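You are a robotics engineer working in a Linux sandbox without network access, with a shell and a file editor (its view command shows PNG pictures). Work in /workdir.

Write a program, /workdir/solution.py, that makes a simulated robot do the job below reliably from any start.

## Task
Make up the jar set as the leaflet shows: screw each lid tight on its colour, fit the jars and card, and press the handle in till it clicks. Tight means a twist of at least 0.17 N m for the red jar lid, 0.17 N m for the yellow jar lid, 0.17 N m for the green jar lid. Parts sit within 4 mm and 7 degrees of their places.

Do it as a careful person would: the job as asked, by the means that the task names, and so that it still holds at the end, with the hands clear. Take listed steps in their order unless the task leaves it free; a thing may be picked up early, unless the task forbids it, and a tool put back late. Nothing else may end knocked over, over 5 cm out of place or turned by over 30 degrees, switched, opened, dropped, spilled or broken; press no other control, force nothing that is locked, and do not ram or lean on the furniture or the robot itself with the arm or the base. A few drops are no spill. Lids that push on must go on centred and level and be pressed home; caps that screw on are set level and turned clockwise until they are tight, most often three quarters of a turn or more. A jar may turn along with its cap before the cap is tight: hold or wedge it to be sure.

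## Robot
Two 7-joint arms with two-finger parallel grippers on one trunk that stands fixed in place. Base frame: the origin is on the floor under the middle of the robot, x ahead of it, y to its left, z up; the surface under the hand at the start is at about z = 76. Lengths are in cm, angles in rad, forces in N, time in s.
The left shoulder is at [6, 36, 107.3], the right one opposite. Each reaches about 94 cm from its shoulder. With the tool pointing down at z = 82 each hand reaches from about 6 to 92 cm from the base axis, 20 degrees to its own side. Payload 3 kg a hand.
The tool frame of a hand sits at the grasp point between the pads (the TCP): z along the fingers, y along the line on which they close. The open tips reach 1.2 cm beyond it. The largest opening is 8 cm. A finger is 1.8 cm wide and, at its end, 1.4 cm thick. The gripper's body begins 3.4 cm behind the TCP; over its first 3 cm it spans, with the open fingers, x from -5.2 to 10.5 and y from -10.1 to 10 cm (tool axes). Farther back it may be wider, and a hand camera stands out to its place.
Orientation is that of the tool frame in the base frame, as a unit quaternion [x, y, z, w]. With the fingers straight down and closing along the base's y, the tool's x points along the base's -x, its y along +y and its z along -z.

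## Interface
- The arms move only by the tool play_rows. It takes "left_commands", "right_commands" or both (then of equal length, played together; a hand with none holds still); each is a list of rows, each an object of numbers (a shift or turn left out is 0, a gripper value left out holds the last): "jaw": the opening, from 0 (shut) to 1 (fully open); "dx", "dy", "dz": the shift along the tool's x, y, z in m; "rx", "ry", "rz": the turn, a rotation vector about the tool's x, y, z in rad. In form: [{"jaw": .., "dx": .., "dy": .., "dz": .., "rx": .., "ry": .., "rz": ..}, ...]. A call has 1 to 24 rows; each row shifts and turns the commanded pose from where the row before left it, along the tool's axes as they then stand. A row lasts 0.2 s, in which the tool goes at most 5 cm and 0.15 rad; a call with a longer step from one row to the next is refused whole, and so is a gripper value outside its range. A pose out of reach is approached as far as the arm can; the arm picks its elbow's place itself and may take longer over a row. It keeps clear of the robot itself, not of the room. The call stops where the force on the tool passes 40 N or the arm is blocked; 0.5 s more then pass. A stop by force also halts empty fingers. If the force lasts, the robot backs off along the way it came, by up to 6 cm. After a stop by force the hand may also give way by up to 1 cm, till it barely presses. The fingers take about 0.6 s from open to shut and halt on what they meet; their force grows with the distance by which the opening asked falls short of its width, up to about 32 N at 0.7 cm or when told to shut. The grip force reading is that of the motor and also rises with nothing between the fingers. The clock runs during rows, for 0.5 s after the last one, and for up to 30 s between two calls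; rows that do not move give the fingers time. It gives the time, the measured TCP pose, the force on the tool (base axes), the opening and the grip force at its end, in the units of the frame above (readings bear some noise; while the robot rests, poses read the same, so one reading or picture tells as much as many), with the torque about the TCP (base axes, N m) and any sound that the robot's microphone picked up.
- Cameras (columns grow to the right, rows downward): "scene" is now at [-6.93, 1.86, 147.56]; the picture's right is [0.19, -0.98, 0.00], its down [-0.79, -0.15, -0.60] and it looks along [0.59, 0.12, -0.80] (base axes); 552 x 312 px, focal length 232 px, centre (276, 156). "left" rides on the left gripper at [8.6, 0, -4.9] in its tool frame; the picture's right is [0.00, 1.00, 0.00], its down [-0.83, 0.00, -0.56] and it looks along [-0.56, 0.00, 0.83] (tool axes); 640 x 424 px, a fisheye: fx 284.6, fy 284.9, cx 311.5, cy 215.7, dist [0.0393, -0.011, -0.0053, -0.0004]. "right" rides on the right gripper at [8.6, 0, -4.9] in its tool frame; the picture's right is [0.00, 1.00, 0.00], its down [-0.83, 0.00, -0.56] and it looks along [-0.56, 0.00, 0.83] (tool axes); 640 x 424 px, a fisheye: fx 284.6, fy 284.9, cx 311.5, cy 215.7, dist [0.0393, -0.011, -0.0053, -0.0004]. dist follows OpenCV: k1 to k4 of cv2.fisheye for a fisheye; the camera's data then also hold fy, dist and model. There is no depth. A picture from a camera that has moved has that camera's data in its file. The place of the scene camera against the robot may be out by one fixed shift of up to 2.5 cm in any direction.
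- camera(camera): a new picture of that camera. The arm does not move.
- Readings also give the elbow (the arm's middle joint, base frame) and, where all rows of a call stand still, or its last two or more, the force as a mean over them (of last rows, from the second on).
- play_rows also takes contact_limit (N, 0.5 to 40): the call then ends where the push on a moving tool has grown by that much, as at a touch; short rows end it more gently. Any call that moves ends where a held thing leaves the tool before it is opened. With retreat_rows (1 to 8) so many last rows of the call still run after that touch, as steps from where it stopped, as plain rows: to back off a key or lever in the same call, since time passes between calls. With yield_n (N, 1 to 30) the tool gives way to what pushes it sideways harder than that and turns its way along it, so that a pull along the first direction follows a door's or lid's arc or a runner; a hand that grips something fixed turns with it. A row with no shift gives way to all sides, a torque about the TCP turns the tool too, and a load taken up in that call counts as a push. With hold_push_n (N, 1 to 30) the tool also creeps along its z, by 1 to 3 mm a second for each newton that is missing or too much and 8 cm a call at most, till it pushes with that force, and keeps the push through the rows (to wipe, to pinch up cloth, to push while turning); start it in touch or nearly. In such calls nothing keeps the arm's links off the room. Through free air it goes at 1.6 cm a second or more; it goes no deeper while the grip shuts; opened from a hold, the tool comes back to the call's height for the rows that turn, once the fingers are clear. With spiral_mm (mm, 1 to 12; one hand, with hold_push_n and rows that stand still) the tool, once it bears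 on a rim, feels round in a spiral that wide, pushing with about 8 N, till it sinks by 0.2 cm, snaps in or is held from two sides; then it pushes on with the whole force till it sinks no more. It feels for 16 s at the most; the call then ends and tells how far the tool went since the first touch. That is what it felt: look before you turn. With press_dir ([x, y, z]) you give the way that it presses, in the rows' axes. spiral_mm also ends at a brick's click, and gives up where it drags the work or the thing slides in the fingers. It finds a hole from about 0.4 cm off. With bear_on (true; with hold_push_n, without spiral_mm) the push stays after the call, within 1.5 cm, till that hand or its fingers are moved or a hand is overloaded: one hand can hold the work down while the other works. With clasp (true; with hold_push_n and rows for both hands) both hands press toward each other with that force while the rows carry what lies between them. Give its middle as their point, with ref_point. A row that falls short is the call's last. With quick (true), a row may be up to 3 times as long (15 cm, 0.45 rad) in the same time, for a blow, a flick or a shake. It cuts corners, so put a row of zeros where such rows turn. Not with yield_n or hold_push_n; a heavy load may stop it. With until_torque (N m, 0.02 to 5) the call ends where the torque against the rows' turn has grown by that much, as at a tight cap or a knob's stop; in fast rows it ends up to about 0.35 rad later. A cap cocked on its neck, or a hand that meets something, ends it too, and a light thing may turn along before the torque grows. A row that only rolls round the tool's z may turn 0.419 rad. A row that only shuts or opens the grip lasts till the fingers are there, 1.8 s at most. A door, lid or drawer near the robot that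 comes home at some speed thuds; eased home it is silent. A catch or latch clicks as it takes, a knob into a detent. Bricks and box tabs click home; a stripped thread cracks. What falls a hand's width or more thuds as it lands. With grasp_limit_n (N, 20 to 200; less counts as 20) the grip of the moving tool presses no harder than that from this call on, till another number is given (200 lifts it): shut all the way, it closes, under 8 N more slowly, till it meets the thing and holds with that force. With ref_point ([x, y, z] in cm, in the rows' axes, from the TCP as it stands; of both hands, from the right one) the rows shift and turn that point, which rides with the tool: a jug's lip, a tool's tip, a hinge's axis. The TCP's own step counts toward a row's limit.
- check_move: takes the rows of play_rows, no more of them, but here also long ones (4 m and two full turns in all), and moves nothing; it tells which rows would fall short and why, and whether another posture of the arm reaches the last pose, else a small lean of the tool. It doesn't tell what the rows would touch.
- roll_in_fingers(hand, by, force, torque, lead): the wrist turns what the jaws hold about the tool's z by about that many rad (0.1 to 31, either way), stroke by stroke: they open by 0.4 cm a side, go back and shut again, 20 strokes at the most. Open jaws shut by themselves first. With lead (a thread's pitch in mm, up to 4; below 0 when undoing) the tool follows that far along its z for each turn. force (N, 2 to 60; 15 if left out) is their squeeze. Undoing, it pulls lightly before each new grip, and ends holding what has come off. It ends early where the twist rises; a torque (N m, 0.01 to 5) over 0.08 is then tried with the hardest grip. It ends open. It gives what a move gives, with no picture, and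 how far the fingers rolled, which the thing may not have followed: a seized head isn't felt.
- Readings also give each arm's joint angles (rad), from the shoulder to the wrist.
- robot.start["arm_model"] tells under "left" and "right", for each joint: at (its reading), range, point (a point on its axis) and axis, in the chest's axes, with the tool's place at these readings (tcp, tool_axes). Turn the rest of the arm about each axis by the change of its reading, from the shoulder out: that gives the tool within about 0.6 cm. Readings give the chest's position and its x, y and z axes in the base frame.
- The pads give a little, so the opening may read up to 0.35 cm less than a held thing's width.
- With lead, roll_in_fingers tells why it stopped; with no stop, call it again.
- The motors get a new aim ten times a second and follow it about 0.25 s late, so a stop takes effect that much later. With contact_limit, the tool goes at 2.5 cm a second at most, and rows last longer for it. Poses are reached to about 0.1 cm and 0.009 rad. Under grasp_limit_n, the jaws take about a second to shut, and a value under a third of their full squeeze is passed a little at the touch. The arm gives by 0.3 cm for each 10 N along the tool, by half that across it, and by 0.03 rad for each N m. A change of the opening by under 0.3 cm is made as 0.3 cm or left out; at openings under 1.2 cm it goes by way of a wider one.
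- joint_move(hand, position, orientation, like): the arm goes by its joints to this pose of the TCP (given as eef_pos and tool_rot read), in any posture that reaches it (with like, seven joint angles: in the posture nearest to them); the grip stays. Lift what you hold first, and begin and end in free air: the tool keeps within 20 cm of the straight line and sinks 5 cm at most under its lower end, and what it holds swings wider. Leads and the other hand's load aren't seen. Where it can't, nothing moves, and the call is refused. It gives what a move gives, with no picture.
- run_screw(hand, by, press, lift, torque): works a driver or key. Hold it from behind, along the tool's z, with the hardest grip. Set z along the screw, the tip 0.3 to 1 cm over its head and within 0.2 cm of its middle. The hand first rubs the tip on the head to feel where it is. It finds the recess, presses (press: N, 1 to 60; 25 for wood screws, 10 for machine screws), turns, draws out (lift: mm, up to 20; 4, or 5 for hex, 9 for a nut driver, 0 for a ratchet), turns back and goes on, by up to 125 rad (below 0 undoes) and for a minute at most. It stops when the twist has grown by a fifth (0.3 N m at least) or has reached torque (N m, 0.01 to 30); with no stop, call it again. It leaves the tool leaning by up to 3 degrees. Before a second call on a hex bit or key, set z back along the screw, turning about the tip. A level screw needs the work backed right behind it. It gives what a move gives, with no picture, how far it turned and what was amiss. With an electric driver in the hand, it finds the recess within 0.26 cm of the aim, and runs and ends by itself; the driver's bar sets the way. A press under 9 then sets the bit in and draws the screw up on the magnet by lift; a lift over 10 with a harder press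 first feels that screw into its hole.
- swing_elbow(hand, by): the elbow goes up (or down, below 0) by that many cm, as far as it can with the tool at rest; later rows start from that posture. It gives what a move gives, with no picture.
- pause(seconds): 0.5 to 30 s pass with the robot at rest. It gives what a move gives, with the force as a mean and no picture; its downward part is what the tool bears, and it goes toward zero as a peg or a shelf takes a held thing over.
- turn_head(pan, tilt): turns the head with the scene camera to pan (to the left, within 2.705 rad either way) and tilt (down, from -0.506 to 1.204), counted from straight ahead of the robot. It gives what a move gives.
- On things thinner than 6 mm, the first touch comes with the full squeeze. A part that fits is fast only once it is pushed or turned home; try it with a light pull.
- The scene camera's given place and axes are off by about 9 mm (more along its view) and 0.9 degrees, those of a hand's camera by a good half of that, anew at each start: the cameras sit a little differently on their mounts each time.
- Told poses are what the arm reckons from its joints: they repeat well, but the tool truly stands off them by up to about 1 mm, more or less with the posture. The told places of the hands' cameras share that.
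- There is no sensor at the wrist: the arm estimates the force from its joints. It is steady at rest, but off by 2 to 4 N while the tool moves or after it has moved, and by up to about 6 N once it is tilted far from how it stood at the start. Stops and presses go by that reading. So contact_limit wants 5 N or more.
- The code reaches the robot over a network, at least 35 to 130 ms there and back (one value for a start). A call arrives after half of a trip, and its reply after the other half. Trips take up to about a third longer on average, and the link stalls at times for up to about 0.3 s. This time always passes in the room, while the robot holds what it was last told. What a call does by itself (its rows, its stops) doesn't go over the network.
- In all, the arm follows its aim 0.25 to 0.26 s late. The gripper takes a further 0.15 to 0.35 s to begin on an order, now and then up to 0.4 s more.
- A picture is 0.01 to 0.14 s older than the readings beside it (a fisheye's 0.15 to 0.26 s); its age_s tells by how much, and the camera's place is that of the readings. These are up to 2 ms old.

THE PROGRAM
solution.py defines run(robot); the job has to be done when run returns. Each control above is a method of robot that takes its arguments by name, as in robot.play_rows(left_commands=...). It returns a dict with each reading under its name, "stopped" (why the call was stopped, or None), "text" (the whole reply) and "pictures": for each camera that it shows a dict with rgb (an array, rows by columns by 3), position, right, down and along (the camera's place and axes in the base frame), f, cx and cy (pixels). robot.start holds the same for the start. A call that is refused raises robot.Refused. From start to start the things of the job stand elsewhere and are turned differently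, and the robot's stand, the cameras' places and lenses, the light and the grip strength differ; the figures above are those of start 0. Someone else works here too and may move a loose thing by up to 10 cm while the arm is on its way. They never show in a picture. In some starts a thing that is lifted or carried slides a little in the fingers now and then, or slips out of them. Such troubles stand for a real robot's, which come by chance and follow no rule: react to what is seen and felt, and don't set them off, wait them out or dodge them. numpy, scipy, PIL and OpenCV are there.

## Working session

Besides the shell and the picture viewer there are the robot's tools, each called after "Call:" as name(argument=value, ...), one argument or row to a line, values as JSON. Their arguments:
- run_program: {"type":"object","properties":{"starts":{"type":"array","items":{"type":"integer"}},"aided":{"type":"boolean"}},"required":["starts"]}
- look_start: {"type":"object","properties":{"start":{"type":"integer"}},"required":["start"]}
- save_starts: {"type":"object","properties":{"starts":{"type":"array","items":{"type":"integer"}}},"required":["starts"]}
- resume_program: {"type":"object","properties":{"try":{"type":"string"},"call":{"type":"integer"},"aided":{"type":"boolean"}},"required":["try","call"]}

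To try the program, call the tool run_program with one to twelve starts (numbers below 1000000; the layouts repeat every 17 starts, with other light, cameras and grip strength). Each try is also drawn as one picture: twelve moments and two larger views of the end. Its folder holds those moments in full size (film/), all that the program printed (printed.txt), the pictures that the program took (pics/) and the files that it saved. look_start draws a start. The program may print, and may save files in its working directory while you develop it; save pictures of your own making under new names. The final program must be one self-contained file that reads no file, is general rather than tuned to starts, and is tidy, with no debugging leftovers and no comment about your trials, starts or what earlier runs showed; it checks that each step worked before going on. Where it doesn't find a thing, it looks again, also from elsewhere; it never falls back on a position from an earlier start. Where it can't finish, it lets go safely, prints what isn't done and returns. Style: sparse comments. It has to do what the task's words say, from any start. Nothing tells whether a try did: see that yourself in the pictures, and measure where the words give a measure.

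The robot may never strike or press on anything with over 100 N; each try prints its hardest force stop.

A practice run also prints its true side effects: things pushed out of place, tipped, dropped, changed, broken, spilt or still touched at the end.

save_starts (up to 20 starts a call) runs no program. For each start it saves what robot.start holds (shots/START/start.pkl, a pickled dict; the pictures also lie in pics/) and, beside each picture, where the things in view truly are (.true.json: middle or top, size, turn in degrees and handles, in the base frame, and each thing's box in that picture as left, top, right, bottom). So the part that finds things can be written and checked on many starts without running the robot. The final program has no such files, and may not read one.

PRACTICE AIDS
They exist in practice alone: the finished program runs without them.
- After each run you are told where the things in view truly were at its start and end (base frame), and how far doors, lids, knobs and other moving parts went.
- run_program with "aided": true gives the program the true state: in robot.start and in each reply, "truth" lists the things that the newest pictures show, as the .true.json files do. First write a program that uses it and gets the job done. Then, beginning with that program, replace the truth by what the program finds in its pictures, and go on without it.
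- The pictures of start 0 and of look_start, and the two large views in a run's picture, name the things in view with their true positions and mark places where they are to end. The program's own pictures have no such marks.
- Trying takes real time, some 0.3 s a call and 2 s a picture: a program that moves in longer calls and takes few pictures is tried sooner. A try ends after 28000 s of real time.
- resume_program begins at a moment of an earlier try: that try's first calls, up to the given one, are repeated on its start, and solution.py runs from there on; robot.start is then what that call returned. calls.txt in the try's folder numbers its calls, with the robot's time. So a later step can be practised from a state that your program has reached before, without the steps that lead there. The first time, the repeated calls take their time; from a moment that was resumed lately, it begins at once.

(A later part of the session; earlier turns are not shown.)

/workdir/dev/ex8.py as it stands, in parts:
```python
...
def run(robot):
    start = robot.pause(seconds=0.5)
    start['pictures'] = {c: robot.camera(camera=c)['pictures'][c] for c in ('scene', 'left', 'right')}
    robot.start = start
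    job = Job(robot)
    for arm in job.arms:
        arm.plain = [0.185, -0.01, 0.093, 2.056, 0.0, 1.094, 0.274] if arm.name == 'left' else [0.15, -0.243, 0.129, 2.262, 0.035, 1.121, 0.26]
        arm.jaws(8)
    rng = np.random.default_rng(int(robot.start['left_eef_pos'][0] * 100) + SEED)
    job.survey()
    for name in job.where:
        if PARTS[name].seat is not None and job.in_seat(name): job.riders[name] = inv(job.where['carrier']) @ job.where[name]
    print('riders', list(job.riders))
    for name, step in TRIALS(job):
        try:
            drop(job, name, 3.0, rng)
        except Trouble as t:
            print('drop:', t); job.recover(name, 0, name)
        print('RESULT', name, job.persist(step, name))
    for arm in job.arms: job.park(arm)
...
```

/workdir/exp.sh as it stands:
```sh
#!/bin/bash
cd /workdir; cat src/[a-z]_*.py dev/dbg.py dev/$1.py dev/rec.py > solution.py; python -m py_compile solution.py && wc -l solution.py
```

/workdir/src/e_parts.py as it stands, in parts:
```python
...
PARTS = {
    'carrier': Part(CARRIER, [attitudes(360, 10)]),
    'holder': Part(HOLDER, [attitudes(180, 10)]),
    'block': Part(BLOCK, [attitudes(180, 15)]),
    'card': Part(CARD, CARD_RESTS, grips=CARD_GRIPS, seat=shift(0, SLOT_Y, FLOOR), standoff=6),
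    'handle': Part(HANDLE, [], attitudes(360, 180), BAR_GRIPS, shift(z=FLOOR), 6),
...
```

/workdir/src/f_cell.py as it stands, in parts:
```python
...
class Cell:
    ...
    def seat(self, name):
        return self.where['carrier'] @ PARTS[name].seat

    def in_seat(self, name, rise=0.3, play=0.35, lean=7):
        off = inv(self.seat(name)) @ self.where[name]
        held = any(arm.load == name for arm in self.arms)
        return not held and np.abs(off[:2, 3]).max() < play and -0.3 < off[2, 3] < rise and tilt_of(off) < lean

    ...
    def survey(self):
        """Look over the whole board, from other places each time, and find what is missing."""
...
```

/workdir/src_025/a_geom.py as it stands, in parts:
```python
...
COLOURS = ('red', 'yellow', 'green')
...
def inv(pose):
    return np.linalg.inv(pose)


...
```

```bash
cd /workdir && cat src/b_shapes.py
```

```text
# ---------------------------------------------------------------- shapes

class Solid:
    """A union of boxes."""

    def __init__(self, frames=(), halves=()):
        self.frames = np.reshape(frames, (-1, 4, 4))
        self.halves = np.reshape(halves, (-1, 3))

    def at(self, pose):
        return Solid(pose @ self.frames, self.halves)

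    def __add__(self, other):
        return Solid(np.concatenate([self.frames, other.frames]), np.concatenate([self.halves, other.halves]))

    def holds(self, points):
        return (np.abs(moved(inv(self.frames), points)) < self.halves[:, None]).all(-1).any(0)

    def hides(self, eye, points, grow=-0.04):
        back = inv(self.frames)
        start = moved(back, eye[None])
        way = moved(back, points) - start
        way[np.abs(way) < 1e-9] = 1e-9
        middle, span = -start / way, (self.halves[:, None] + grow) / np.abs(way)
        enter, leave = (middle - span).max(-1), (middle + span).min(-1)
        return ((enter < leave) & (enter < 1) & (leave > 0)).any(0)

    def gap(self, poses, other):
        """Clearance to the other solid, for this one at each of the poses."""
        poses = np.reshape(poses, (-1, 4, 4))
        if not len(other.halves) or not len(self.halves):
            return np.full(len(poses), np.inf)
        rel = inv(poses[:, None] @ self.frames)[:, :, None] @ other.frames
        rot, way = rel[..., :3, :3], rel[..., :3, 3]
        size = np.abs(rot)
        mine = np.abs(way) - self.halves[:, None] - np.einsum('nabij,bj->nabi', size, other.halves)
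        theirs = (np.abs(np.einsum('nabij,nabi->nabj', rot, way)) - other.halves
                  - np.einsum('nabij,ai->nabj', size, self.halves))
        return np.maximum(mine.max(-1), theirs.max(-1)).min((1, 2))


def boxes(*extents):
    ends = np.reshape(extents, (-1, 3, 2))
    return Solid([shift(*middle) for middle in ends.mean(-1)], np.abs(ends[..., 1] - ends[..., 0]) / 2)


def walls(x, y, outer, inner, top):
    (a, b), (c, d) = np.divide(outer, 2), np.divide(inner, 2)
    return boxes((x - a, x + a, y - b, y - d, 0, top), (x - a, x + a, y + d, y + b, 0, top),
                 (x - a, x - c, y - b, y + b, 0, top), (x + c, x + a, y - b, y + b, 0, top))


def pieces(a, b, length):
    points = np.linspace(a, b, max(1, round(math.dist(a, b) / length)) + 1)
    return list(zip(points[:-1], points[1:]))


def box_edges(solid, length):
    """The creases of a union of axis-aligned boxes, cut into short pieces."""
    found = {}
    for pose, half in zip(solid.frames, solid.halves):
        for axis in range(3):
            along, u, v = np.roll(np.eye(3), -axis, 0)
            around = np.array([u + v, u - v, v - u, -u - v])
            for corner in around * half + pose[:3, 3]:
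                line = corner + np.arange(0.05 - half[axis], half[axis], 0.1)[:, None] * along
                crease = sum(solid.holds(line + 0.02 * way) for way in around) % 2
                for start, end in np.flatnonzero(np.diff(crease, prepend=0, append=0)).reshape(-1, 2):
                    if end - start > 6:
                        found.update({tuple(np.round(a + b, 1)): (a, b) for a, b in pieces(line[start], line[end - 1], length)})
    return np.array(list(found.values()))


def ring(radius, z, count):
    angle = np.linspace(0, 2 * np.pi, count + 1)
    return np.stack([radius * np.cos(angle), radius * np.sin(angle), np.full_like(angle, z)], 1)


def grid(xs, ys, zs):
    return np.array(list(itertools.product(xs, ys, zs)), float)


class Shape:
    """A kind of thing: its bulk, the edges to fit and the colours to look for.

    Each probe is (points, colour, weight, facing). An edge with a facing is only seen from that
    side; labelled edges run anticlockwise round a pale patch.
    """

    def __init__(self, bulk, edges, probes=(), solid=Solid(), facing=None, labelled=False):
        self.bulk, self.edges, self.probes, self.solid = bulk, edges, probes, solid
        self.facing = np.zeros((len(edges), 3)) if facing is None else np.array(facing)
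        self.labelled = np.broadcast_to(labelled, len(edges))
        self.middle = bulk.frames[0, :3, 3]

    def bearing(self, riders):
        """This shape together with others, which are (shape, pose) pairs. The most central probes come first."""
        load = sum((shape.bulk.at(pose) for shape, pose in riders), Solid())
        parts = [(self, np.eye(4)), *riders]
        probes = [(moved(pose, points), colour, weight * (0.6 if shape is self else 0.6 / len(riders)), None)
                  for shape, pose in sorted(parts[::-1], key=lambda part: math.hypot(*part[1][:2, 3]) > 1)
                  for points, colour, weight, facing in shape.probes if facing is None]
        return Shape(self.bulk + load, np.concatenate([moved(pose, shape.edges.reshape(-1, 3)) for shape, pose in parts]).reshape(-1, 2, 3),
                     probes, self.solid + load, np.concatenate([turned(pose, shape.facing) for shape, pose in parts]),
                     np.concatenate([shape.labelled for shape, _ in parts]))


PITCH, FLOOR, WALL_TOP = 6.55, 0.8, 3.0
SLOT_Y, SOCKET_X = -4.43, 11.0
JAR_HALF, JAR_HEIGHT, LABEL_MIDDLE = 2.55, 7.3, 4.065
LID_RADIUS, LID_HEIGHT = 2.5, 1.6
CARD_HEIGHT, HANDLE_HEIGHT, GROOVE_FLOOR = 4.6, 12.8, 0.5


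def carrier_shape():
    solid = boxes((-12.2, 12.2, -3.275, 3.275, 0, FLOOR)) + walls(0, SLOT_Y, (7.15, 1.35), (6.45, 0.55), 2.0)
    for x in (-PITCH, 0, PITCH):
        solid += walls(x, 0, (6.55, 6.55), (5.46, 5.46), WALL_TOP)
    for x in (-SOCKET_X, SOCKET_X):
        solid += walls(x, 0, (2.15, 3.2), (1.3, 2.15), WALL_TOP)
    body = np.vstack([grid(np.linspace(-9.4, 9.4, 7), (-2.9, 2.9), (2.6,)),
                      grid((-11.8, 11.8), (-2.8, 0, 2.8), (0.4,)), grid((-11.7, 11.7), (-1.2, 1.2), (2.6,))])
    slot = grid((-3, -1, 1, 3), (-4.7,), (1.6,))
    beside = np.vstack([slot * (1, -1, 1), grid((-8, -5.5, 5.5, 8), (-5, 5), (1.6,)), grid((-13.5, 13.5), (-2, 2), (1,))])
    bulk = boxes((-9.83, 9.83, -3.28, 3.28, 0, WALL_TOP), (-12.2, 12.2, -3.28, 3.28, 0, FLOOR),
                 (-12.1, 12.1, -1.6, 1.6, 0, WALL_TOP), (-3.6, 3.6, -5.1, 0, 0, 2.0))
    return Shape(bulk, box_edges(solid, 2.2), [(body, 'wood', 0.8, None), (slot, 'wood', 0.2, None),
                                               (beside, 'wood', -0.3, None)], solid)


def jar_shape(colour):
    outline = np.array([(-1, -1), (1, -1), (1, 1), (-1, 1), (-1, -1)]) * (1.32, 1.125) + (0, LABEL_MIDDLE)
    outline = np.insert(outline, 1, -2.6, 1)
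    label = np.array([piece for a, b in zip(outline, outline[1:]) for piece in pieces(a, b, 0.8)])
    sweets = np.vstack([grid((-1.6, 1.6), (-1.6, 1.6), (1.2, 2.0, 5.2)), ring(1.2, 6.3, 8)[1:]])
    edges, facing, probes = [], [], [(sweets, colour, 0.6, None)]
    for quarter in range(4):
        side = spin('z', 90 * quarter)
        edges.append(moved(side, label))
        facing += [-side[:3, 1]] * len(label)
        paper = grid((-1, 0, 1), (-2.6,), (3.25, 4.05, 4.85))
        border = np.vstack([grid((-1, 0, 1), (-JAR_HALF,), (2.5, 5.55)), grid((-1.7, 1.7), (-JAR_HALF,), (3.4, 4.6))])
        probes += [(moved(side, paper), 'pale', 0.6, -side[:3, 1]), (moved(side, border), 'pale', -0.5, -side[:3, 1])]
    bulk = boxes((-JAR_HALF, JAR_HALF, -JAR_HALF, JAR_HALF, 0, JAR_HEIGHT))
    return Shape(bulk, np.concatenate(edges), probes, facing=facing, labelled=True)


def lid_shape(colour):
    edges, facing = [], []
    for z, up in ((LID_HEIGHT, 1), (0, -1)):
        rim = ring(LID_RADIUS, z, 24)
        edges += list(zip(rim, rim[1:]))
        facing += [(0, 0, 0) if up > 0 else ((a + b) * (1, 1, 0) / 5) for a, b in zip(rim, rim[1:])]
    body = np.vstack([ring(2.2, 1.35, 12)[1:], ring(2.2, 0.3, 8)[1:], ring(0.8, 0.8, 3)[1:]])
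    beside = np.vstack([ring(3.2, 1.6, 12)[1:], ring(1.5, 5.5, 6)[1:]])
    return Shape(boxes((-LID_RADIUS, LID_RADIUS, -LID_RADIUS, LID_RADIUS, 0, LID_HEIGHT)), np.array(edges),
                 [(body, colour, 1.0, None), (beside, colour, -0.6, None)], facing=facing)


def plain_shape(solid, length, probes=()):
    return Shape(solid, box_edges(solid, length), probes, solid)


def card_shape():
    """The card has the same whale on both faces."""
    solid = boxes((-3, 3, -0.1, 0.1, 0, CARD_HEIGHT))
    tail, back, body, paper = (np.insert(points, 1, -0.1, 1) for points in (
        [(-0.45, 1.52), (-0.88, 1.82), (-1.2, 2.35), (-1.7, 2.87)],
        [(-0.9, 2.7), (-0.3, 2.98), (0.35, 3.06), (0.98, 2.94), (1.4, 2.62), (1.54, 2.1)],
        [(-0.6, 2.0), (-0.6, 2.5), (0, 2.3), (0, 2.75), (0.6, 2.7), (1.2, 2.3), (-1.1, 2.55), (-1.45, 2.95)],
        [(-1.5, 1.5), (-2.1, 2.2), (-0.5, 3.6), (1.6, 3.3), (2.1, 2.2), (1.7, 1.3), (0.3, 0.9)]))
    rim, whale = box_edges(solid, 0.8), np.array([*zip(tail, tail[1:]), *zip(back, back[1:])])
    edges, facing, probes = [rim], [(0, 0, 0)] * len(rim), []
    for side in (np.eye(4), spin('z', 180)):
        edges.append(moved(side, whale))
        facing += [-side[:3, 1]] * len(whale)
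        probes += [(moved(side, points), colour, weight, -side[:3, 1])
                   for points, colour, weight in ((body, 'blue', 0.7), (paper, 'blue', -0.6), (paper, 'pale', 0.3))]
    return Shape(solid, np.concatenate(edges), probes, solid, facing, np.any(facing, 1))


def handle_shape():
    solid = boxes((-11.45, 11.45, -0.9, 0.9, 11.4, HANDLE_HEIGHT),
                  (-11.45, -10.65, -0.9, 0.9, 0, 12), (10.65, 11.45, -0.9, 0.9, 0, 12))
    wood = np.vstack([grid(np.linspace(-11, 11, 9), (-0.5, 0.5), (12.1,)), grid((-11.05, 11.05), (-0.5, 0.5), (3, 6, 9))])
    beside = np.vstack([grid((-8, -4, 0, 4, 8), (0,), (9, 15.2)), grid((-13.5, -8.6, 8.6, 13.5), (0,), (7,))])
    return plain_shape(solid, 1.1, [(wood, 'dark wood', 1.0, None), (beside, 'dark wood', -0.25, None)])


def stand_shape(length, width, groove, height, content=Solid()):
    """A wooden strip with a groove along it."""
    x, y = length / 2, width / 2
    solid = boxes((-x, x, -y, y, 0, GROOVE_FLOOR), (-x, x, -y, -groove / 2, 0, height), (-x, x, groove / 2, y, 0, height))
    wood = grid(np.linspace(0.4 - x, x - 0.4, 6), (0.4 - y, y - 0.4), (0.3, height - 0.3))
    beside = np.vstack([grid((-x - 1, x + 1), (-1, 1), (height,)), grid((-x / 2, x / 2), (-y - 1, y + 1), (height,))])
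    shape = plain_shape(solid, 2.0, [(wood, 'wood', 1.0, None), (beside, 'wood', -0.5, None)])
    shape.solid += content.at(shift(z=GROOVE_FLOOR))
    return shape


BOARD = plain_shape(boxes((-14.5, 14.5, -37, 37, -0.9, 0)), 3.0)
CARD, HANDLE = card_shape(), handle_shape()
BLOCK, HOLDER = stand_shape(8, 4, 0.4, 1.7, CARD.solid), stand_shape(25, 5, 2.1, 2.1, HANDLE.solid)
CARRIER = carrier_shape()
JARS = {colour: jar_shape(colour) for colour in COLOURS}
LIDS = {colour: lid_shape(colour) for colour in COLOURS}

PALM = boxes((-2.2, 2.2, -10.3, 10.3, -12, -3.4), (-3.2, 3.2, -4, 4, -12, -7), (-5.3, 0, -1.7, 1.7, -8.5, -4.2),
             (-4.6, 4.6, -9.5, 4.6, -28, -11))
CAMERA = boxes((7, 10.9, -1.3, 1.3, -8.6, -4.6), (2, 8, -0.6, 0.6, -10, -6.6))


def fingers(width):
    parts = [(0.9, 0, 1.4, -0.6, 1.2), (1.0, 0.4, 1.95, -1.4, -0.6), (1.1, 0.8, 2.6, -3.4, -1.4)]
    return boxes(*[(-x, x, side * (width / 2 + a), side * (width / 2 + b), top, tip)
                   for x, a, b, top, tip in parts for side in (-1, 1)])


def hand(width):
    return PALM + CAMERA + fingers(width)


def pads(width):
    """The outline of the dark finger pads, as the hand's camera sees it."""
    outline = np.array([((0.9, 0.15, 0.83), (0.9, 0.85, 0.83)), ((0.9, 0.92, 0.8), (0.9, 0.92, 0.15)),
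                        ((0.9, 0.92, 0.15), (0.9, 0.92, -0.5)), ((0.8, 0.83, -0.67), (-0.8, 0.83, -0.67)),
                        ((-0.9, 0.75, -0.67), (-0.9, 0.15, -0.67))]) + (0, width / 2, 0)
    dark = np.vstack([grid((0.9,), (0.1, 0.45, 0.8), (-0.5, 0.1, 0.7)), grid((-0.7, 0.1), (0.1, 0.6), (-0.65,))])
    metal = np.vstack([grid((0.9,), (1.15,), (-0.5, -0.1, 0.3, 0.7)), grid((-0.6, 0.3), (1.2,), (-1.1,)), [(0.9, 1.6, -1.2)]])
    probes = [((points + (0, width / 2, 0)) * (1, side, 1), 'pale', weight, None)
              for points, weight in ((dark, -1), (metal, 1)) for side in (-1, 1)]
    return Shape(fingers(width), np.concatenate([outline, outline[:, ::-1] * (1, -1, 1)]), probes, labelled=True)
```

```bash
cd /workdir && cat src/c_vision.py
```

```text
# ---------------------------------------------------------------- vision

HUES = {'red': (-28, 7), 'dark wood': (8, 24), 'wood': (12, 34), 'yellow': (39, 80), 'green': (105, 172),
        'blue': (185, 235)}
PLANAR, STANDING = (1, 1, 0, 0, 0, 1), (1, 1, 0.3, 0, 0, 1)
LEANING, FREE = (1, 1, 0.5, 1, 1, 0.5), (1, 1, 1, 1, 1, 1)
RANDOM = np.random.default_rng(0)


def ramp(value, low, high):
    return np.clip((value - low) / (high - low), 0, 1)


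def sample(image, uv):
    table = uv.reshape(-1, 2).astype(np.float32)
    padded = np.zeros((-(-len(table) // 1024) * 1024, 2), np.float32)
    padded[:len(table)] = table
    values = cv2.remap(image, padded.reshape(-1, 1024, 2), None, cv2.INTER_LINEAR, borderMode=cv2.BORDER_REPLICATE)
    return values.reshape(len(padded), -1)[:len(table)].reshape(uv.shape[:-1] + image.shape[2:])


def camera_pose(picture):
    pose = shift(*picture['position'])
    pose[:3, :3] = Rotation.from_matrix(np.stack([picture[k] for k in ('right', 'down', 'along')], 1)).as_matrix()
    return pose


class View:
    """A picture, the place of its camera and the parts of the hand that stand in its way."""

    def __init__(self, picture, told, seat=np.eye(4), tool=None, width=0.0):
        self.rgb = cv2.GaussianBlur(picture['rgb'].astype(np.float32), (0, 0), 0.7)
        self.told, self.tool, self.width = told, tool, width
        self.focal = np.array([picture['f'], picture.get('fy', picture['f'])])
        self.centre = np.array([picture['cx'], picture['cy']])
        self.dist = picture.get('dist')
        self.reseat(seat)

    def reseat(self, seat):
        """Set how far the camera truly sits from its told place."""
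        self.pose, self.maps = self.told @ seat, {}
        self.clear = self.clear_pixels(Solid() if self.tool is None else (PALM + fingers(self.width)).at(self.tool))

    @property
    def eye(self):
        return self.pose[:3, 3]

    def radius(self, angle):
        if self.dist is None:
            return np.tan(np.minimum(angle, 1.5))
        return angle * (1 + np.minimum(angle, 1.3) ** 2 * np.polyval(self.dist[::-1], np.minimum(angle, 1.3) ** 2))

    def project(self, points, pose=None):
        local = moved(inv(self.pose if pose is None else pose), points)
        off = np.hypot(local[..., 0], local[..., 1]) + 1e-9
        return local[..., :2] * (self.radius(np.arctan2(off, local[..., 2])) / off)[..., None] * self.focal + self.centre

    def clear_pixels(self, blinds):
        height, width = self.rgb.shape[:2]
        flat_uv = (np.stack(np.meshgrid(np.arange(2, width, 4), np.arange(2, height, 4)), -1) - self.centre) / self.focal
        off = np.linalg.norm(flat_uv, axis=-1) + 1e-9
        angles = np.linspace(0, 1.3, 200)
        angle = np.interp(off, self.radius(angles), angles)
        rays = np.dstack([flat_uv * (np.sin(angle) / off)[..., None], np.cos(angle)])
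        blind = blinds.hides(self.eye, moved(self.pose, 30 * rays.reshape(-1, 3)), 0.08).reshape(off.shape)
        if self.dist is not None:
            blind |= off * self.focal[0] > 0.475 * width
        clear = cv2.resize(np.float32(~blind), (width, height), interpolation=cv2.INTER_NEAREST)
        clear[:3] = clear[-3:] = clear[:, :3] = clear[:, -3:] = 0
        return clear

    def riding(self, other):
        """This picture as if taken from the other's place, with nothing masked: for what rides on the hand."""
        view = copy.copy(self)
        view.pose, view.clear, view.maps = other.pose, np.ones_like(self.clear), {}
        return view

    def balance(self, board):
        """Take the board for white."""
        uv = self.project(moved(board, grid(np.linspace(-13, 13, 27), np.linspace(-35, 35, 50), (0,))))
        pixels = sample(self.rgb, uv)[sample(self.clear, uv) > 0.99]
        if len(pixels) < 40:
            pixels = self.rgb[self.clear > 0][::50]
        pixels = pixels[(pixels.min(1) > 0.6 * pixels.max(1)) & (pixels.max(1) >= np.percentile(pixels.max(1), 25))]
        self.rgb *= 150 / (np.median(pixels, 0) if len(pixels) else self.rgb.mean((0, 1)))
        return self

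    def colour(self, name):
        if name not in self.maps:
            hue, saturation, value = cv2.split(cv2.cvtColor(self.rgb / 150, cv2.COLOR_RGB2HSV))
            if name == 'pale':
                found = ramp(self.rgb.min(-1), 45, 110)
            else:
                low, high = HUES[name]
                found = ramp(-np.abs(wrap(hue - (low + high) / 2)), (low - high) / 2 - 3, (low - high) / 2 + 2)
                found *= ramp(saturation, 0.12, 0.26) * ramp(value, 0.08, 0.2)
            self.maps[name] = found.astype(np.float32) * self.clear
        return self.maps[name]


def likeness(shape, poses, views, others=None):
    """How well the colours in the views agree with the shape at each of the poses."""
    total = np.zeros(len(poses))
    sided = {}
    for points, colour, weight, facing in shape.probes:
        hits, seen = np.zeros(len(poses)), np.zeros(len(poses))
        placed = moved(poses, points)
        for view in views:
            uv = view.project(placed)
            count = 1.0
            if facing is not None:
                way = view.eye - placed.mean(1)
                count = ramp(np.sum(turned(poses, facing[None])[:, 0] * way, 1) / np.linalg.norm(way, axis=1), 0.2, 0.6)
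            shown = 1.0 if others is None else ~others.hides(view.eye, placed.reshape(-1, 3)).reshape(uv.shape[:2])
            hits += count * (shown * sample(view.colour(colour), uv)).mean(1)
            seen += count * (shown * sample(view.clear, uv)).mean(1)
        if facing is None:
            total += weight * hits / (seen + 0.05)
        else:
            sided[weight] = sided.get(weight, 0) + np.array([hits, seen])
    return total + sum(weight * hits / (seen + 0.1) for weight, (hits, seen) in sided.items())


def about(pose, middle, steps):
    """The pose, shifted and turned about the given point of it by each of the steps."""
    pivot = shift(*moved(pose, middle))
    return pivot @ motion(steps) @ inv(pivot) @ pose


def slid(pose, middle, x, y, turn):
    """Poses along a level slide that also turns the thing about the given point of it."""
    return about(pose, middle, np.linspace(0, 1, 13)[:, None] * (x, y, 0, 0, 0, turn))


def climb(score, spread, count=200, rounds=4):
    """A random search, narrowed round by round; gives the best step and its score."""
    best, spread = np.zeros(len(spread)), np.array(spread, float)
    for _ in range(rounds):
        steps = best + spread * RANDOM.standard_normal((count, len(spread)))
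        steps[0] = best
        scores = score(steps)
        order = np.argsort(-scores)[:count // 12]
        best, spread = steps[order[0]], 0.7 * steps[order].std(0) + 0.15 * spread
    return best, scores.max()


class Edges:
    """The contrast across the edges of a shape in one view, within reach cm of where they should lie."""

    STEPS = np.linspace(-1, 1, 41)

    def __init__(self, shape, pose, view, reach, others):
        ends = moved(pose, shape.edges)
        points = ends[:, :1] + np.linspace(0.1, 0.9, 7)[:, None] * (ends[:, 1:] - ends[:, :1])
        uv = view.project(points)
        way = view.eye - points[:, 3]
        distance = np.linalg.norm(way, axis=1)
        along = uv[:, -1] - uv[:, 0]
        length = np.linalg.norm(along, axis=1)
        facing = np.sum(turned(pose, shape.facing) * way, 1) / distance
        keep = (length > 2) & (sample(view.clear, uv).min(1) > 0.99) & ((facing > 0.25) | ~shape.facing.any(1))
        for solid, grow in ((shape.solid.at(pose), -0.04), (others, 0.1)):
            keep[keep] = ~solid.hides(view.eye, points[keep, ::3].reshape(-1, 3), grow).reshape(-1, 3).any(1)
        self.view, self.index, self.count = view, np.flatnonzero(keep), int(keep.sum())
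        self.points, self.uv = points[keep, 3], uv[keep, 3]
        self.normal = along[keep][:, ::-1] * (1, -1) / length[keep, None]
        self.scale = view.focal[0] / distance[keep]
        self.span = np.maximum(reach * self.scale, 2.5)
        self.contrast = np.zeros((self.count, len(self.STEPS)))
        if self.count:
            across = self.normal[:, None, None]
            lines = uv[keep, None] + (self.span[:, None] * self.STEPS)[..., None, None] * across
            slope = (sample(view.rgb, lines + 0.6 * across) - sample(view.rgb, lines - 0.6 * across)).mean(2)
            paler = np.maximum(slope @ (0.2, 0.3, 0.9), 0)
            self.contrast = np.where(shape.labelled[keep, None], paler, np.linalg.norm(slope, axis=-1))
        self.weight = np.minimum(np.sqrt(length[keep] / 12), 1)

    def offsets(self, uv):
        return np.sum((uv - self.uv) * self.normal, -1)


def agree(edges, slopes, spread, pull=None, search=True):
    """The step that lays most edges on contrast, and how near each edge then comes to it.

    slopes gives each edge's shift in pixels for one spread of each unknown; pull is the way back
    to where the unknowns were expected, in the same units.
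    """
    contrast, span, scale, weight = (np.concatenate([getattr(e, k) for e in edges])
                                     for k in ('contrast', 'span', 'scale', 'weight'))
    rows, last = np.arange(len(span)), len(Edges.STEPS) - 1
    pull = np.zeros(slopes.shape[1]) if pull is None else pull
    votes = contrast / (contrast.max(1, keepdims=True) + 6)
    step = np.zeros(slopes.shape[1])
    if search:
        smooth = cv2.GaussianBlur(votes ** 2, (7, 1), 1.2) * weight[:, None]
        smooth[:, [0, last]] = smooth.mean(1, keepdims=True)

        def score(steps):
            column = np.clip(np.rint((steps @ slopes.T / span + 1) * last / 2), 0, last).astype(int)
            return smooth[rows, column].sum(1) - 0.15 * np.sum((steps - pull) ** 2, 1)
        step, _ = climb(score, spread, 1200, 6)
    before, here, after = contrast[:, :-2], contrast[:, 1:-1], contrast[:, 2:]
    peaks = (here >= before) & (here > after) & (here > 2.5)
    fine = 0.5 * (before - after) / np.minimum(before - 2 * here + after, -1e-6)
    places = (Edges.STEPS[1:-1] + np.clip(fine, -0.5, 0.5) * 2 / last) * span[:, None]
    noise = 0.35 + 0.02 * scale
    for window in (3.0, 2.0, 1.5, 1.5, 1.2, 1.2):
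        miss = (places - (slopes @ step)[:, None]) / noise[:, None]
        claim = peaks * votes[:, 1:-1] * np.exp(-0.5 * (miss / window) ** 2)
        pick = claim.argmax(1)
        trust = claim[rows, pick] * weight / noise ** 2
        normal = slopes.T @ (slopes * trust[:, None]) + np.eye(len(step))
        step = np.linalg.solve(normal, slopes.T @ (trust * places[rows, pick]) + pull)
    return step, (claim[rows, pick] > 0.12) & (np.abs(miss[rows, pick]) < 1.5)


class Fit:
    """Where a thing was seen, and the share of its visible edges that bore this out."""

    def __init__(self, pose, count=0, visible=0):
        self.pose, self.count, self.visible = pose, count, visible
        self.share, self.looks = count / max(visible, 1), 0.0

    def sure(self):
        return self.count >= 8 and self.looks > 0.3 and self.share + 0.4 * self.looks > 0.7

    def merit(self):
        return self.looks * self.share * self.count / (self.count + 20)


def fit(shape, pose, views, free=PLANAR, reach=0.6, turn=6.0, others=Solid(), axes=np.eye(4)):
    """Move the pose, along and about the free ones of the axes, until its edges lie on the pictures'."""
    units = np.diag(np.multiply(free, [reach] * 3 + [math.radians(turn)] * 3))[np.nonzero(free)]
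    units = turned(axes, units.reshape(-1, 3)).reshape(-1, 6)
    gone = np.zeros(len(units))
    for narrow in (1.0, 0.4, 0.2):
        edges = [Edges(shape, pose, view, 1.6 * reach * narrow + 0.1, others) for view in views]
        if sum(e.count for e in edges) < 6:
            return Fit(pose)
        nudges = about(pose, shape.middle, 0.01 * units) @ inv(pose)
        slopes = np.concatenate([100 * e.offsets(e.view.project(moved(nudges, e.points))).T for e in edges])
        step, good = agree(edges, slopes, np.full(len(units), 0.6 * narrow), -gone, narrow > 0.3)
        pose = about(pose, shape.middle, step @ units)
        gone += step
    return Fit(pose, int(good.sum()), len(good))


def ground(board, points):
    """The height of what a small thing rests on at these places."""
    beyond = (np.abs(moved(inv(board), points)[..., :2]) - BOARD_HALF).max(-1)
    return BOARD_TOP - 0.9 * ramp(beyond, 0, 4)


def settle(shape, pose, views, others):
    """Fit a thing that stands somewhere: level on the board or the cloth if it nearly is, else as it leans."""
    seen = fit(shape, pose, views, FREE, 0.6, 8, others)
    up = seen.pose[2, :3]
    axis = np.eye(3)[np.abs(up).argmax()] * np.sign(up[np.abs(up).argmax()])
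    lean = np.cross(seen.pose[:3, :3] @ axis, (0, 0, 1))
    if np.linalg.norm(lean) > 0.1:
        return seen
    level = about(seen.pose, shape.middle, np.append(np.zeros(3), lean))
    foot = moved(level, shape.middle)[2] - np.abs(axis) @ shape.bulk.halves[0]
    floor = min((TABLE, BOARD_TOP), key=lambda z: abs(z - foot))
    if abs(floor - foot) > 0.45:
        return seen
    standing, resting = (fit(shape, shift(z=floor - foot) @ level, views, free, 0.25, 3, others)
                         for free in (STANDING, PLANAR))
    return resting if standing.count >= 0.85 * seen.count else seen


def showing(colour, points, views):
    """The share of the views in which each point has the colour."""
    uvs = [view.project(points) for view in views]
    votes = sum(sample(view.colour(colour), uv) for view, uv in zip(views, uvs))
    return votes / (sum(sample(view.clear, uv) for view, uv in zip(views, uvs)) + 0.3)


def resting_poses(shape, views, spots, attitudes):
    """The shape in each of the attitudes, at the spots that show its colour."""
    points, colour = shape.probes[0][:2]
    votes = showing(colour, spots + (0, 0, np.median(moved(attitudes[0], points)[:, 2])), views)
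    spots = spots[np.argsort(-votes)[:min(np.sum(votes > 0.25), 15000 // len(attitudes), 450)]]
    return (motion(np.hstack([spots, np.zeros_like(spots)]))[:, None] @ attitudes).reshape(-1, 4, 4)


def handle_poses(views, spots, others):
    """A fallen handle may lie any way: guess from triples of wooden points, two for its bar and one for a post."""
    points = (spots[:, None] + grid((0, 0.5), (0, 0.5), np.arange(0.8, 14, 0.7))).reshape(-1, 3)
    points = points[showing('dark wood', points, views) > 0.65]
    points = points[~Solid(others.frames, others.halves + 0.6).holds(points)]
    if not len(points):
        return np.zeros((0, 4, 4))
    a, b, c = RANDOM.choice(points, (3, 60000))
    length = np.linalg.norm(b - a, axis=1, keepdims=True)
    along = (b - a) / np.maximum(length, 1)
    ahead = np.sum((c - a) * along, 1, keepdims=True)
    up = a + ahead * along - c
    drop = np.linalg.norm(up, axis=1, keepdims=True)
    up /= np.maximum(drop, 1)
    poses = np.tile(np.eye(4), (len(a), 1, 1))
    poses[:, :3] = np.stack([along, np.cross(up, along), up, a + (ahead - 11.05) * along - 12.1 * up], -1)
    return poses[((length > 7) & (length < ahead + 1) & (ahead < 23) & (drop > 4) & (drop < 12.5))[:, 0]][:15000]


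def find(shape, views, poses, others):
    """The best match for the shape near one of the poses, or None."""
    if not len(poses):
        return None
    scores, best = likeness(shape, poses, views), None
    for _ in range(4):
        pose = poses[scores.argmax()]
        if scores.max() < 0.2 or best and scores.max() < 0.6 * best.looks:
            break
        turn = np.abs(rotvec(inv(pose) @ poses)).max(1)
        scores[(apart(poses, pose) < 3) & (turn < 0.5)] = 0
        step, _ = climb(lambda steps: likeness(shape, about(pose, shape.middle, steps), views)
                        - 0.3 * np.sum(steps[:, 3:5] ** 2, 1), (0.5, 0.5, 0.15, 0.06, 0.06, 0.08))
        seen = settle(shape, about(pose, shape.middle, step), views, others)
        seen.looks = likeness(shape, seen.pose[None], views)[0]
        if seen.sure() and (not best or seen.merit() > best.merit()):
            best = seen
    return best


def wrong_way_up(jar, views):
    """A jar's outline fits it either way up, but its labels have their large word just above the middle."""
    total = 0.0
    for view, side in itertools.product(views, jar @ attitudes(360, 90)):
        lines = moved(side, grid(np.linspace(-0.9, 0.9, 15), (-2.6,), (LABEL_MIDDLE - 0.22, LABEL_MIDDLE + 0.22)))
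        way, uv = view.eye - lines.mean(0), view.project(lines)
        if -side[:3, 1] @ way > 0.3 * np.linalg.norm(way) and sample(view.clear, uv).min() > 0.99:
            gap, word = sample(view.rgb, uv).reshape(-1, 2, 3).mean((0, 2))
            total += (word - gap) / (word + gap) * np.linalg.norm(uv[1] - uv[0])
    return total > 0


def attitudes(period, step, pose=np.eye(4)):
    return np.array([spin('z', yaw) @ pose for yaw in np.arange(0, period, step)])


def rough_board(views):
    """The board is the patch that lacks the blue of the cloth round it."""
    inside = grid(np.linspace(-13, 13, 6), np.linspace(-35, 35, 12), (0,))
    outside = np.vstack([grid(np.linspace(-13, 13, 9), (-39, 39), (-0.9,)), grid((-16.5,), np.linspace(-35, 35, 18), (-0.9,)),
                         grid((15.7,), np.linspace(-35, 35, 8), (-0.9,))])
    blues = [cv2.GaussianBlur((v.rgb[..., 2] - v.rgb[..., 0]) / (v.rgb.sum(-1) + 30), (0, 0), 1.5) for v in views]

    def score(poses):
        total = 0
        for points, sign in ((outside, 1), (inside, -1)):
            uvs = [view.project(moved(poses, points)) for view in views]
            seen = [sample(view.clear, uv) for view, uv in zip(views, uvs)]
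            blue = sum(s * np.clip(sample(b, uv), -0.1, 0.2) for s, b, uv in zip(seen, blues, uvs))
            total += sign * (blue / (sum(seen) + 0.1)).mean(1)
        return total
    places = grid(np.arange(35, 95, 1.5), np.arange(-35, 50, 1.5), (BOARD_TOP,))
    poses = motion(np.hstack([places, np.zeros_like(places)]))
    pose = poses[score(poses).argmax()]
    step, _ = climb(lambda steps: score(about(pose, np.zeros(3), steps)), (1, 1, 0, 0, 0, 0.04))
    return about(pose, np.zeros(3), step)


def seat_by_pads(views):
    """A first guess at the camera's seat on its mount, from where the finger pads appear."""
    first = views[0]
    shape, riding = pads(first.width), [view.riding(first) for view in views]
    held = inv(first.pose) @ first.tool
    step, _ = climb(lambda steps: likeness(shape, first.pose @ motion(steps) @ held, riding), (0.5, 0.5, 1.2, 0, 0, 0), 1500, 5)
    seen = fit(shape, first.pose @ motion(step) @ held, riding, (1, 1, 1, 0, 0, 0), 0.25)
    seat = inv(first.told) @ first.tool @ inv(seen.pose) @ first.pose
    for view in views:
        view.reseat(seat)


def calibrate(groups, things):
    """Refine the seat of each group's camera on the finger pads and on things, which are (shape, pose) pairs.

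    Each view may be a little off on its own, as the arm's reckoning is.
    """
    seat_units = np.array([0.35, 0.35, 0.7, 0.007, 0.007, 0.007])
    sway_units = np.array([0.07] * 3 + [0.0012] * 3)
    place_units = np.array([1.0, 1.0, 0.03, 0.001, 0.001, 0.03])
    views = [(g, view) for g, group in enumerate(groups) for view in group]
    guess = np.zeros((len(groups) + len(views) + len(things), 6))
    seats, sways, places = np.split(guess, [len(groups), len(groups) + len(views)])
    for g, view in views:
        seat = inv(view.told) @ view.pose
        seats[g] = np.append(seat[:3, 3], rotvec(seat)) / seat_units
    for reach in (0.9, 0.5, 0.3, 0.2):
        placed = [(shape, about(pose, shape.middle, place * place_units)) for (shape, pose), place in zip(things, places)]
        edges, slopes = [], []
        for v, (g, view) in enumerate(views):
            view.pose = view.told @ motion(seats[g] * seat_units)
            seen = [Edges(pads(view.width), view.tool, view.riding(view), 0.15, Solid())]
            seen[0].weight *= 4
            view.pose = view.pose @ motion(sways[v] * sway_units)
            for shape, pose in placed:
                others = sum((s.bulk.at(p) for s, p in placed if s not in (shape, BOARD)), Solid())
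                seen.append(Edges(shape, pose, view, reach, others))
            for t, e in enumerate(seen, -1):
                slope = np.zeros((e.count,) + guess.shape)
                slope[:, g] = 100 * e.offsets(view.project(e.points, e.view.pose @ motion(0.01 * np.diag(seat_units)))).T
                if t >= 0:
                    shape, pose = placed[t]
                    nudges = about(pose, shape.middle, 0.01 * np.diag(place_units)) @ inv(pose)
                    slope[:, len(groups) + v] = slope[:, g] * sway_units / seat_units
                    slope[:, t - len(things)] = 100 * e.offsets(view.project(moved(nudges, e.points))).T
                slopes.append(slope.reshape(e.count, guess.size))
            edges += seen
        guess += agree(edges, np.concatenate(slopes), None, -guess.ravel(), False)[0].reshape(-1, 6)
    for g, view in views:
        view.reseat(motion(seats[g] * seat_units))
    return motion(seats * seat_units)
```

```bash
cd /workdir && python - <<'E'
s=open('dev/ex8.py').read()
s=s.replace("""    job.survey()
    for name in job.where:
        if PARTS[name].seat is not None and job.in_seat(name): job.riders[name] = inv(job.where['carrier']) @ job.where[name]
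""","""    job.riders = {f'{c} {k}': PARTS[f'{c} {k}'].seat.copy() for k in ('jar', 'lid') for c in COLOURS}
    job.survey()
""")
open('dev/ex8.py','w').write(s)
E
./exp.sh ex8; ls runs | tail -5; cat dev/tipm.py dev/brief.py
```

```text
1843 solution.py
025_start122
025_start124
026_start0
026_start12
027_start115
import sys; sys.path.insert(0,'/workdir/dev')
from refind import *
log=load(rundir(sys.argv[1])); I=[]
for i in map(int,sys.argv[2:]):
    v=view_at(log,i); j=job_at(log,i)
    y=(inv(j.board)@v.tool)[1,3]; edge=j.board@shift(-14.5,y)
    best=None
    for a in range(0,91,8):
      for o in (0.8,1.3,1.9):
        p=edge@spin('y',-a)@shift(2.3-o,0,0.1)@spin('z',-90)@FACE_UP
        s=fit(CARD,p,[v],FREE,0.3,5)
        if best is None or s.count>best.count: best=s
    c=inv(edge)@best.pose; t=inv(edge)@v.tool
    ends=moved(t,[(0,-v.width/2,1.2),(0,v.width/2,1.2)]); ends=ends[np.argsort(ends[:,0])]
    tr=v.truth.get('whale card')
    print(i,'n',best.count,'angle %.1f'%(90-tilt_of(c)),'foot',c[:3,3],'top',moved(c,(0,0,4.6)),'tips',ends[:,[0,2]].ravel(),tr and (90-tr['tilt'],moved(inv(edge),tr['centre'])), 'fit mid',moved(c,(0,0,2.3)))
    I.append(draw(v,[(CARD,best.pose),(pads(v.width),v.tool)],crop=True,size=560,pad=50))
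save([I[k:k+3] for k in range(0,len(I),3)])
import sys,glob,re
for r in sys.argv[1:]:
  for d in sorted(glob.glob('/workdir/runs/'+r+'*')):
    print('==',d.split('/')[-1]); out=[]; sc=[]
    def flush():
        global sc
        if sc:
            tot=0;prev=0;L=[]
            for a,F,T in sc:
                tot+= a-prev if a>prev else a; prev=a; L.append((tot,F,T))
            out.append('tight@%d F%d max-early %.2f ['%(tot,L[-1][1],max([0]+[T for t,F,T in L if t<400]))+' '.join('%.2f'%T for t,F,T in L[-7:])+']'); sc=[]
    for l in open(d+'/debug.txt'):
        i,s=re.match(r'\[(\d+)\] (.*)',l).groups(); w=s.split()
        if w[0]=='screw': sc.append((float(w[1]),float(w[5]),float(w[7]))); continue
        if w[0]=='way':
            flush(); 
            if out: print('  ',' '.join(out))
            out=['[%s]'%i,' '.join(w[1:-3]).replace('left','L').replace('right','R').replace('grip ','g')]
        elif w[0]=='short': out.append(w[1])
        elif w[0] in('slid','pressed','drag','unwind','flip'): flush(); out.append('<'+' '.join(w)[:40]+'>')
        elif w[0]=='refound': flush(); out.append('<refound '+' '.join(w[1:]).replace('was ','')+'>')
        elif not s.startswith(' '): flush(); out.append('!![%s] %s!!'%(i,s))
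    flush(); print('  ',' '.join(out))
```

Call:
resume_program(
  try="025_start115",
  call=421,
  aided=true,
)

```text
start 115: the program ran to its end; ended at 1530 s after 491 calls; force stops 2, the hardest at 60 N; side effects: jar handle on the floor; picture: runs/028_start115/film.png
truly, at the start (base frame, cm): wooden jar carrier middle [63.6, 6.0, 78.4], turned -90.0 degrees; red sweet jar middle [72.2, 22.8, 80.5], turned 105.0 degrees; yellow sweet jar middle [52.4, 4.4, 80.5], turned 157.0 degrees; green sweet jar middle [44.1, 25.7, 80.2], turned -77.0 degrees; whale card middle [70.0, -15.0, 79.7], turned -90.0 degrees; red jar lid middle [44.1, 0.0, 77.3], turned -133.0 degrees; yellow jar lid middle [47.5, 13.7, 77.7], turned 39.0 degrees; green jar lid middle [49.0, -8.1, 77.7], turned 7.0 degrees; carrying handle middle [61.5, -26.5, 83.8], turned 0.0 degrees; handle holder middle [61.5, -26.5, 77.9], turned 0.0 degrees; beige work board middle [60.5, 6.0, 76.4], turned -90.0 degrees; slotted block middle [70.0, -15.0, 77.7], turned -90.0 degrees
truly, at the end (base frame, cm): wooden jar carrier middle [63.8, 5.9, 78.4], turned -93.0 degrees; red sweet jar middle [65.1, 12.4, 81.3], turned 82.0 degrees; yellow sweet jar middle [64.7, 5.8, 81.3], turned 173.0 degrees; green sweet jar middle [64.3, -0.8, 81.3], turned -97.0 degrees; whale card middle [45.5, -15.8, 76.9], turned -93.0 degrees; red jar lid middle [65.1, 12.4, 84.5], turned 128.0 degrees; yellow jar lid middle [64.7, 5.8, 84.5], turned -39.0 degrees; green jar lid middle [64.3, -0.8, 84.5], turned -68.0 degrees; carrying handle middle [18.4, 30.4, 0.9], turned -67.0 degrees; handle holder middle [61.6, -26.6, 77.9], turned 0.0 degrees
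truly, parts that move: upper blank right front tab turns from 90 (shut) to 0 (open) degrees: -0 at the start, -0 to -0 on the way, -0 at the end; lower blank right front tab turns from 90 (shut) to 0 (open) degrees: -0 at the start, -0 to -0 on the way, -0 at the end
[33] riders ['red jar', 'yellow jar', 'green jar', 'red lid', 'yellow lid', 'green lid']
[140] card: the fingers closed to 0.0 cm
[249] card: the card is not where it was seen
[297] card: the card is not where it was seen
[311] RESULT card False
[364] drop: the handle is not to be seen
[395] handle: the handle is not to be seen
[426] handle: the handle is not to be seen
[457] handle: the handle is not to be seen
[488] handle: the handle is not to be seen
[488] RESULT handle False
```

```bash
cd /workdir && grep -v 'confirm\|refit' runs/028_start115/debug.txt | cut -c1-200 | head -100
```

```text
[33]    found carrier was (0.02 -0.01 0.00 -0.4 0.0)
[33]    found red jar was (0.01 -0.02 0.05 4.6 0.0)
[33]    found yellow jar was (0.03 0.04 0.05 3.6 0.0)
[33]    found green jar was (0.04 0.10 0.05 3.6 0.0)
[33]    found red lid was (0.01 -0.02 0.05 0.0 0.0)
[33]    found yellow lid was (0.03 0.04 0.05 0.0 0.0)
[33]    found green lid was (0.04 0.10 0.05 0.0 0.0)
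[33]    found holder was (0.02 -0.02 0.05 0.0 0.0)
[33]    found block was (0.05 0.00 0.05 0.2 0.0)
[33]    found card was (0.04 -0.02 -0.00 0.1 0.0)
[33]    found handle was (-0.03 0.03 0.00 0.1 0.0)
[33] riders ['red jar', 'yellow jar', 'green jar', 'red lid', 'yellow lid', 'green lid']
[34]    way card right 0.5 grip 12 twist 26 -10
[59]    refound card was (0.05 0.04 0.00 0.2 0.0)
[59]    card at 7.42 -28.8 True
[59]    slide left 1.1 [-8.64 -1.34] turn 29
[66]    rubbed [8.4  0.02 0.04] 2.9
[80]    refound card was (-0.03 -0.05 0.00 0.1 -0.0)
[80]    card at 7.44 -28.9 True
[80]    slide left 1.1 [-8.66 -1.35] turn 29
[88]    rubbed [0.28 0.03 0.03] 11.5
[102]    refound card was (0.03 0.01 0.00 -0.1 -0.0)
[102]    card at -1.06 4.9 True
[102]    slide right 0.6 [0.04 0.39] turn -5
[106]    rubbed [-0.11 -0.05  0.09] 2.4
[118]    refound card was (0.04 0.02 0.00 0.0 -0.0)
[118]    card at -1.07 3.0 True
[124]    lever [-1.33  0.08  1.17] [-0.7  0.   0.8]
[130]    way card right 0.7 grip 4 twist 19 1
[140] card: the fingers closed to 0.0 cm
[154]    refound card was (0.04 -0.01 0.06 -178.6 7.3)
[154]    card at 2.40 -179.0 True
[154]    slide left 1.5 [-1.3   2.22] turn 179
[163]    rubbed [ 0.07 -0.19 -0.05] 10.3
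[177]    refound card was (0.01 0.01 0.00 0.3 -0.0)
[177]    card at -0.63 55.3 True
[177]    slide left 1.1 [-0.22  2.12] turn -55
[184]    rubbed [ 0.01 -0.25  0.02] 11.1
[198]    refound card was (-0.00 0.02 0.00 -0.1 -0.0)
[198]    card at -0.72 4.9 True
[198]    slide right 0.6 [-0.5   0.39] turn -5
[202]    rubbed [0.22 0.02 0.04] 12.0
[214]    refound card was (0.04 0.05 0.00 0.3 -0.0)
[214]    card at -1.17 -3.7 True
[214]    slide right 0.6 [ 0.25 -0.3 ] turn 4
[219]    rubbed [0.05 0.06 0.08] 13.1
[230]    refound card was (0.05 -0.02 0.00 0.3 -0.0)
[230]    card at -0.88 3.3 True
[236]    lever [-1.34 -0.01  1.24] [-0.7  0.   0.8]
[242]    way card right 0.7 grip 4 twist 19 1
[249] card: the card is not where it was seen
[263]    refound card was (-0.00 0.03 0.00 0.4 -0.0)
[263]    card at -2.14 2.4 True
[263]    slide right 0.4 [1.27 0.2 ] turn -2
[267]    rubbed [-0.09  0.11  0.08] 8.8
[279]    refound card was (0.03 0.07 0.00 0.6 -0.0)
[279]    card at -0.90 -2.4 True
[284]    lever [-1.38  0.02  1.23] [-0.7 -0.   0.8]
[290]    way card right 0.7 grip 4 twist 19 1
[297] card: the card is not where it was seen
[311]    refound card was (-0.03 0.05 0.00 -0.1 -0.0)
[311] RESULT card False
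[312]    way handle right 0.8 grip 0 twist -55 13
[364]    found carrier was (0.02 -0.01 0.00 -0.4 0.0)
[364]    found red jar was (0.01 -0.02 0.05 4.6 0.0)
[364]    found yellow jar was (0.03 0.04 0.05 3.6 0.0)
[364]    found green jar was (0.04 0.10 0.05 3.6 0.0)
[364]    found red lid was (0.01 -0.02 0.05 0.0 0.0)
[364]    found yellow lid was (0.03 0.04 0.05 0.0 0.0)
[364]    found green lid was (0.04 0.10 0.05 0.0 0.0)
[364]    found holder was (-0.02 -0.03 0.05 -0.0 0.0)
[364]    found block was (-12.64 -13.77 -0.46 45.0 8.8)
[364]    found card was (0.77 -0.05 0.10 0.9 17.0)
[364] drop: the handle is not to be seen
[395]    found carrier was (0.02 -0.01 0.00 -0.4 0.0)
[395]    found red jar was (0.01 -0.02 0.05 4.6 0.0)
[395]    found yellow jar was (0.03 0.04 0.05 3.6 0.0)
[395]    found green jar was (0.04 0.10 0.05 3.6 0.0)
[395]    found red lid was (0.01 -0.02 0.05 0.0 0.0)
[395]    found yellow lid was (0.03 0.04 0.05 0.0 0.0)
[395]    found green lid was (0.04 0.10 0.05 0.0 0.0)
[395]    found holder was (-0.02 -0.03 0.05 -0.0 0.0)
[395]    found block was (-12.64 -13.77 -0.46 45.0 8.8)
[395]    found card was (0.77 -0.05 0.10 0.9 17.0)
[395] handle: the handle is not to be seen
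[426]    found carrier was (0.02 -0.01 0.00 -0.4 0.0)
[426]    found red jar was (0.01 -0.02 0.05 4.6 0.0)
[426]    found yellow jar was (0.03 0.04 0.05 3.6 0.0)
[426]    found green jar was (0.04 0.10 0.05 3.6 0.0)
[426]    found red lid was (0.01 -0.02 0.05 0.0 0.0)
[426]    found yellow lid was (0.03 0.04 0.05 0.0 0.0)
[426]    found green lid was (0.04 0.10 0.05 0.0 0.0)
[426]    found holder was (-0.02 -0.03 0.05 -0.0 0.0)
[426]    found block was (-12.64 -13.77 -0.46 45.0 8.8)
[426]    found card was (0.77 -0.05 0.10 0.9 17.0)
[426] handle: the handle is not to be seen
[457]    found carrier was (0.02 -0.01 0.00 -0.4 0.0)
[457]    found red jar was (0.01 -0.02 0.05 4.6 0.0)
[457]    found yellow jar was (0.03 0.04 0.05 3.6 0.0)
[457]    found green jar was (0.04 0.10 0.05 3.6 0.0)
```

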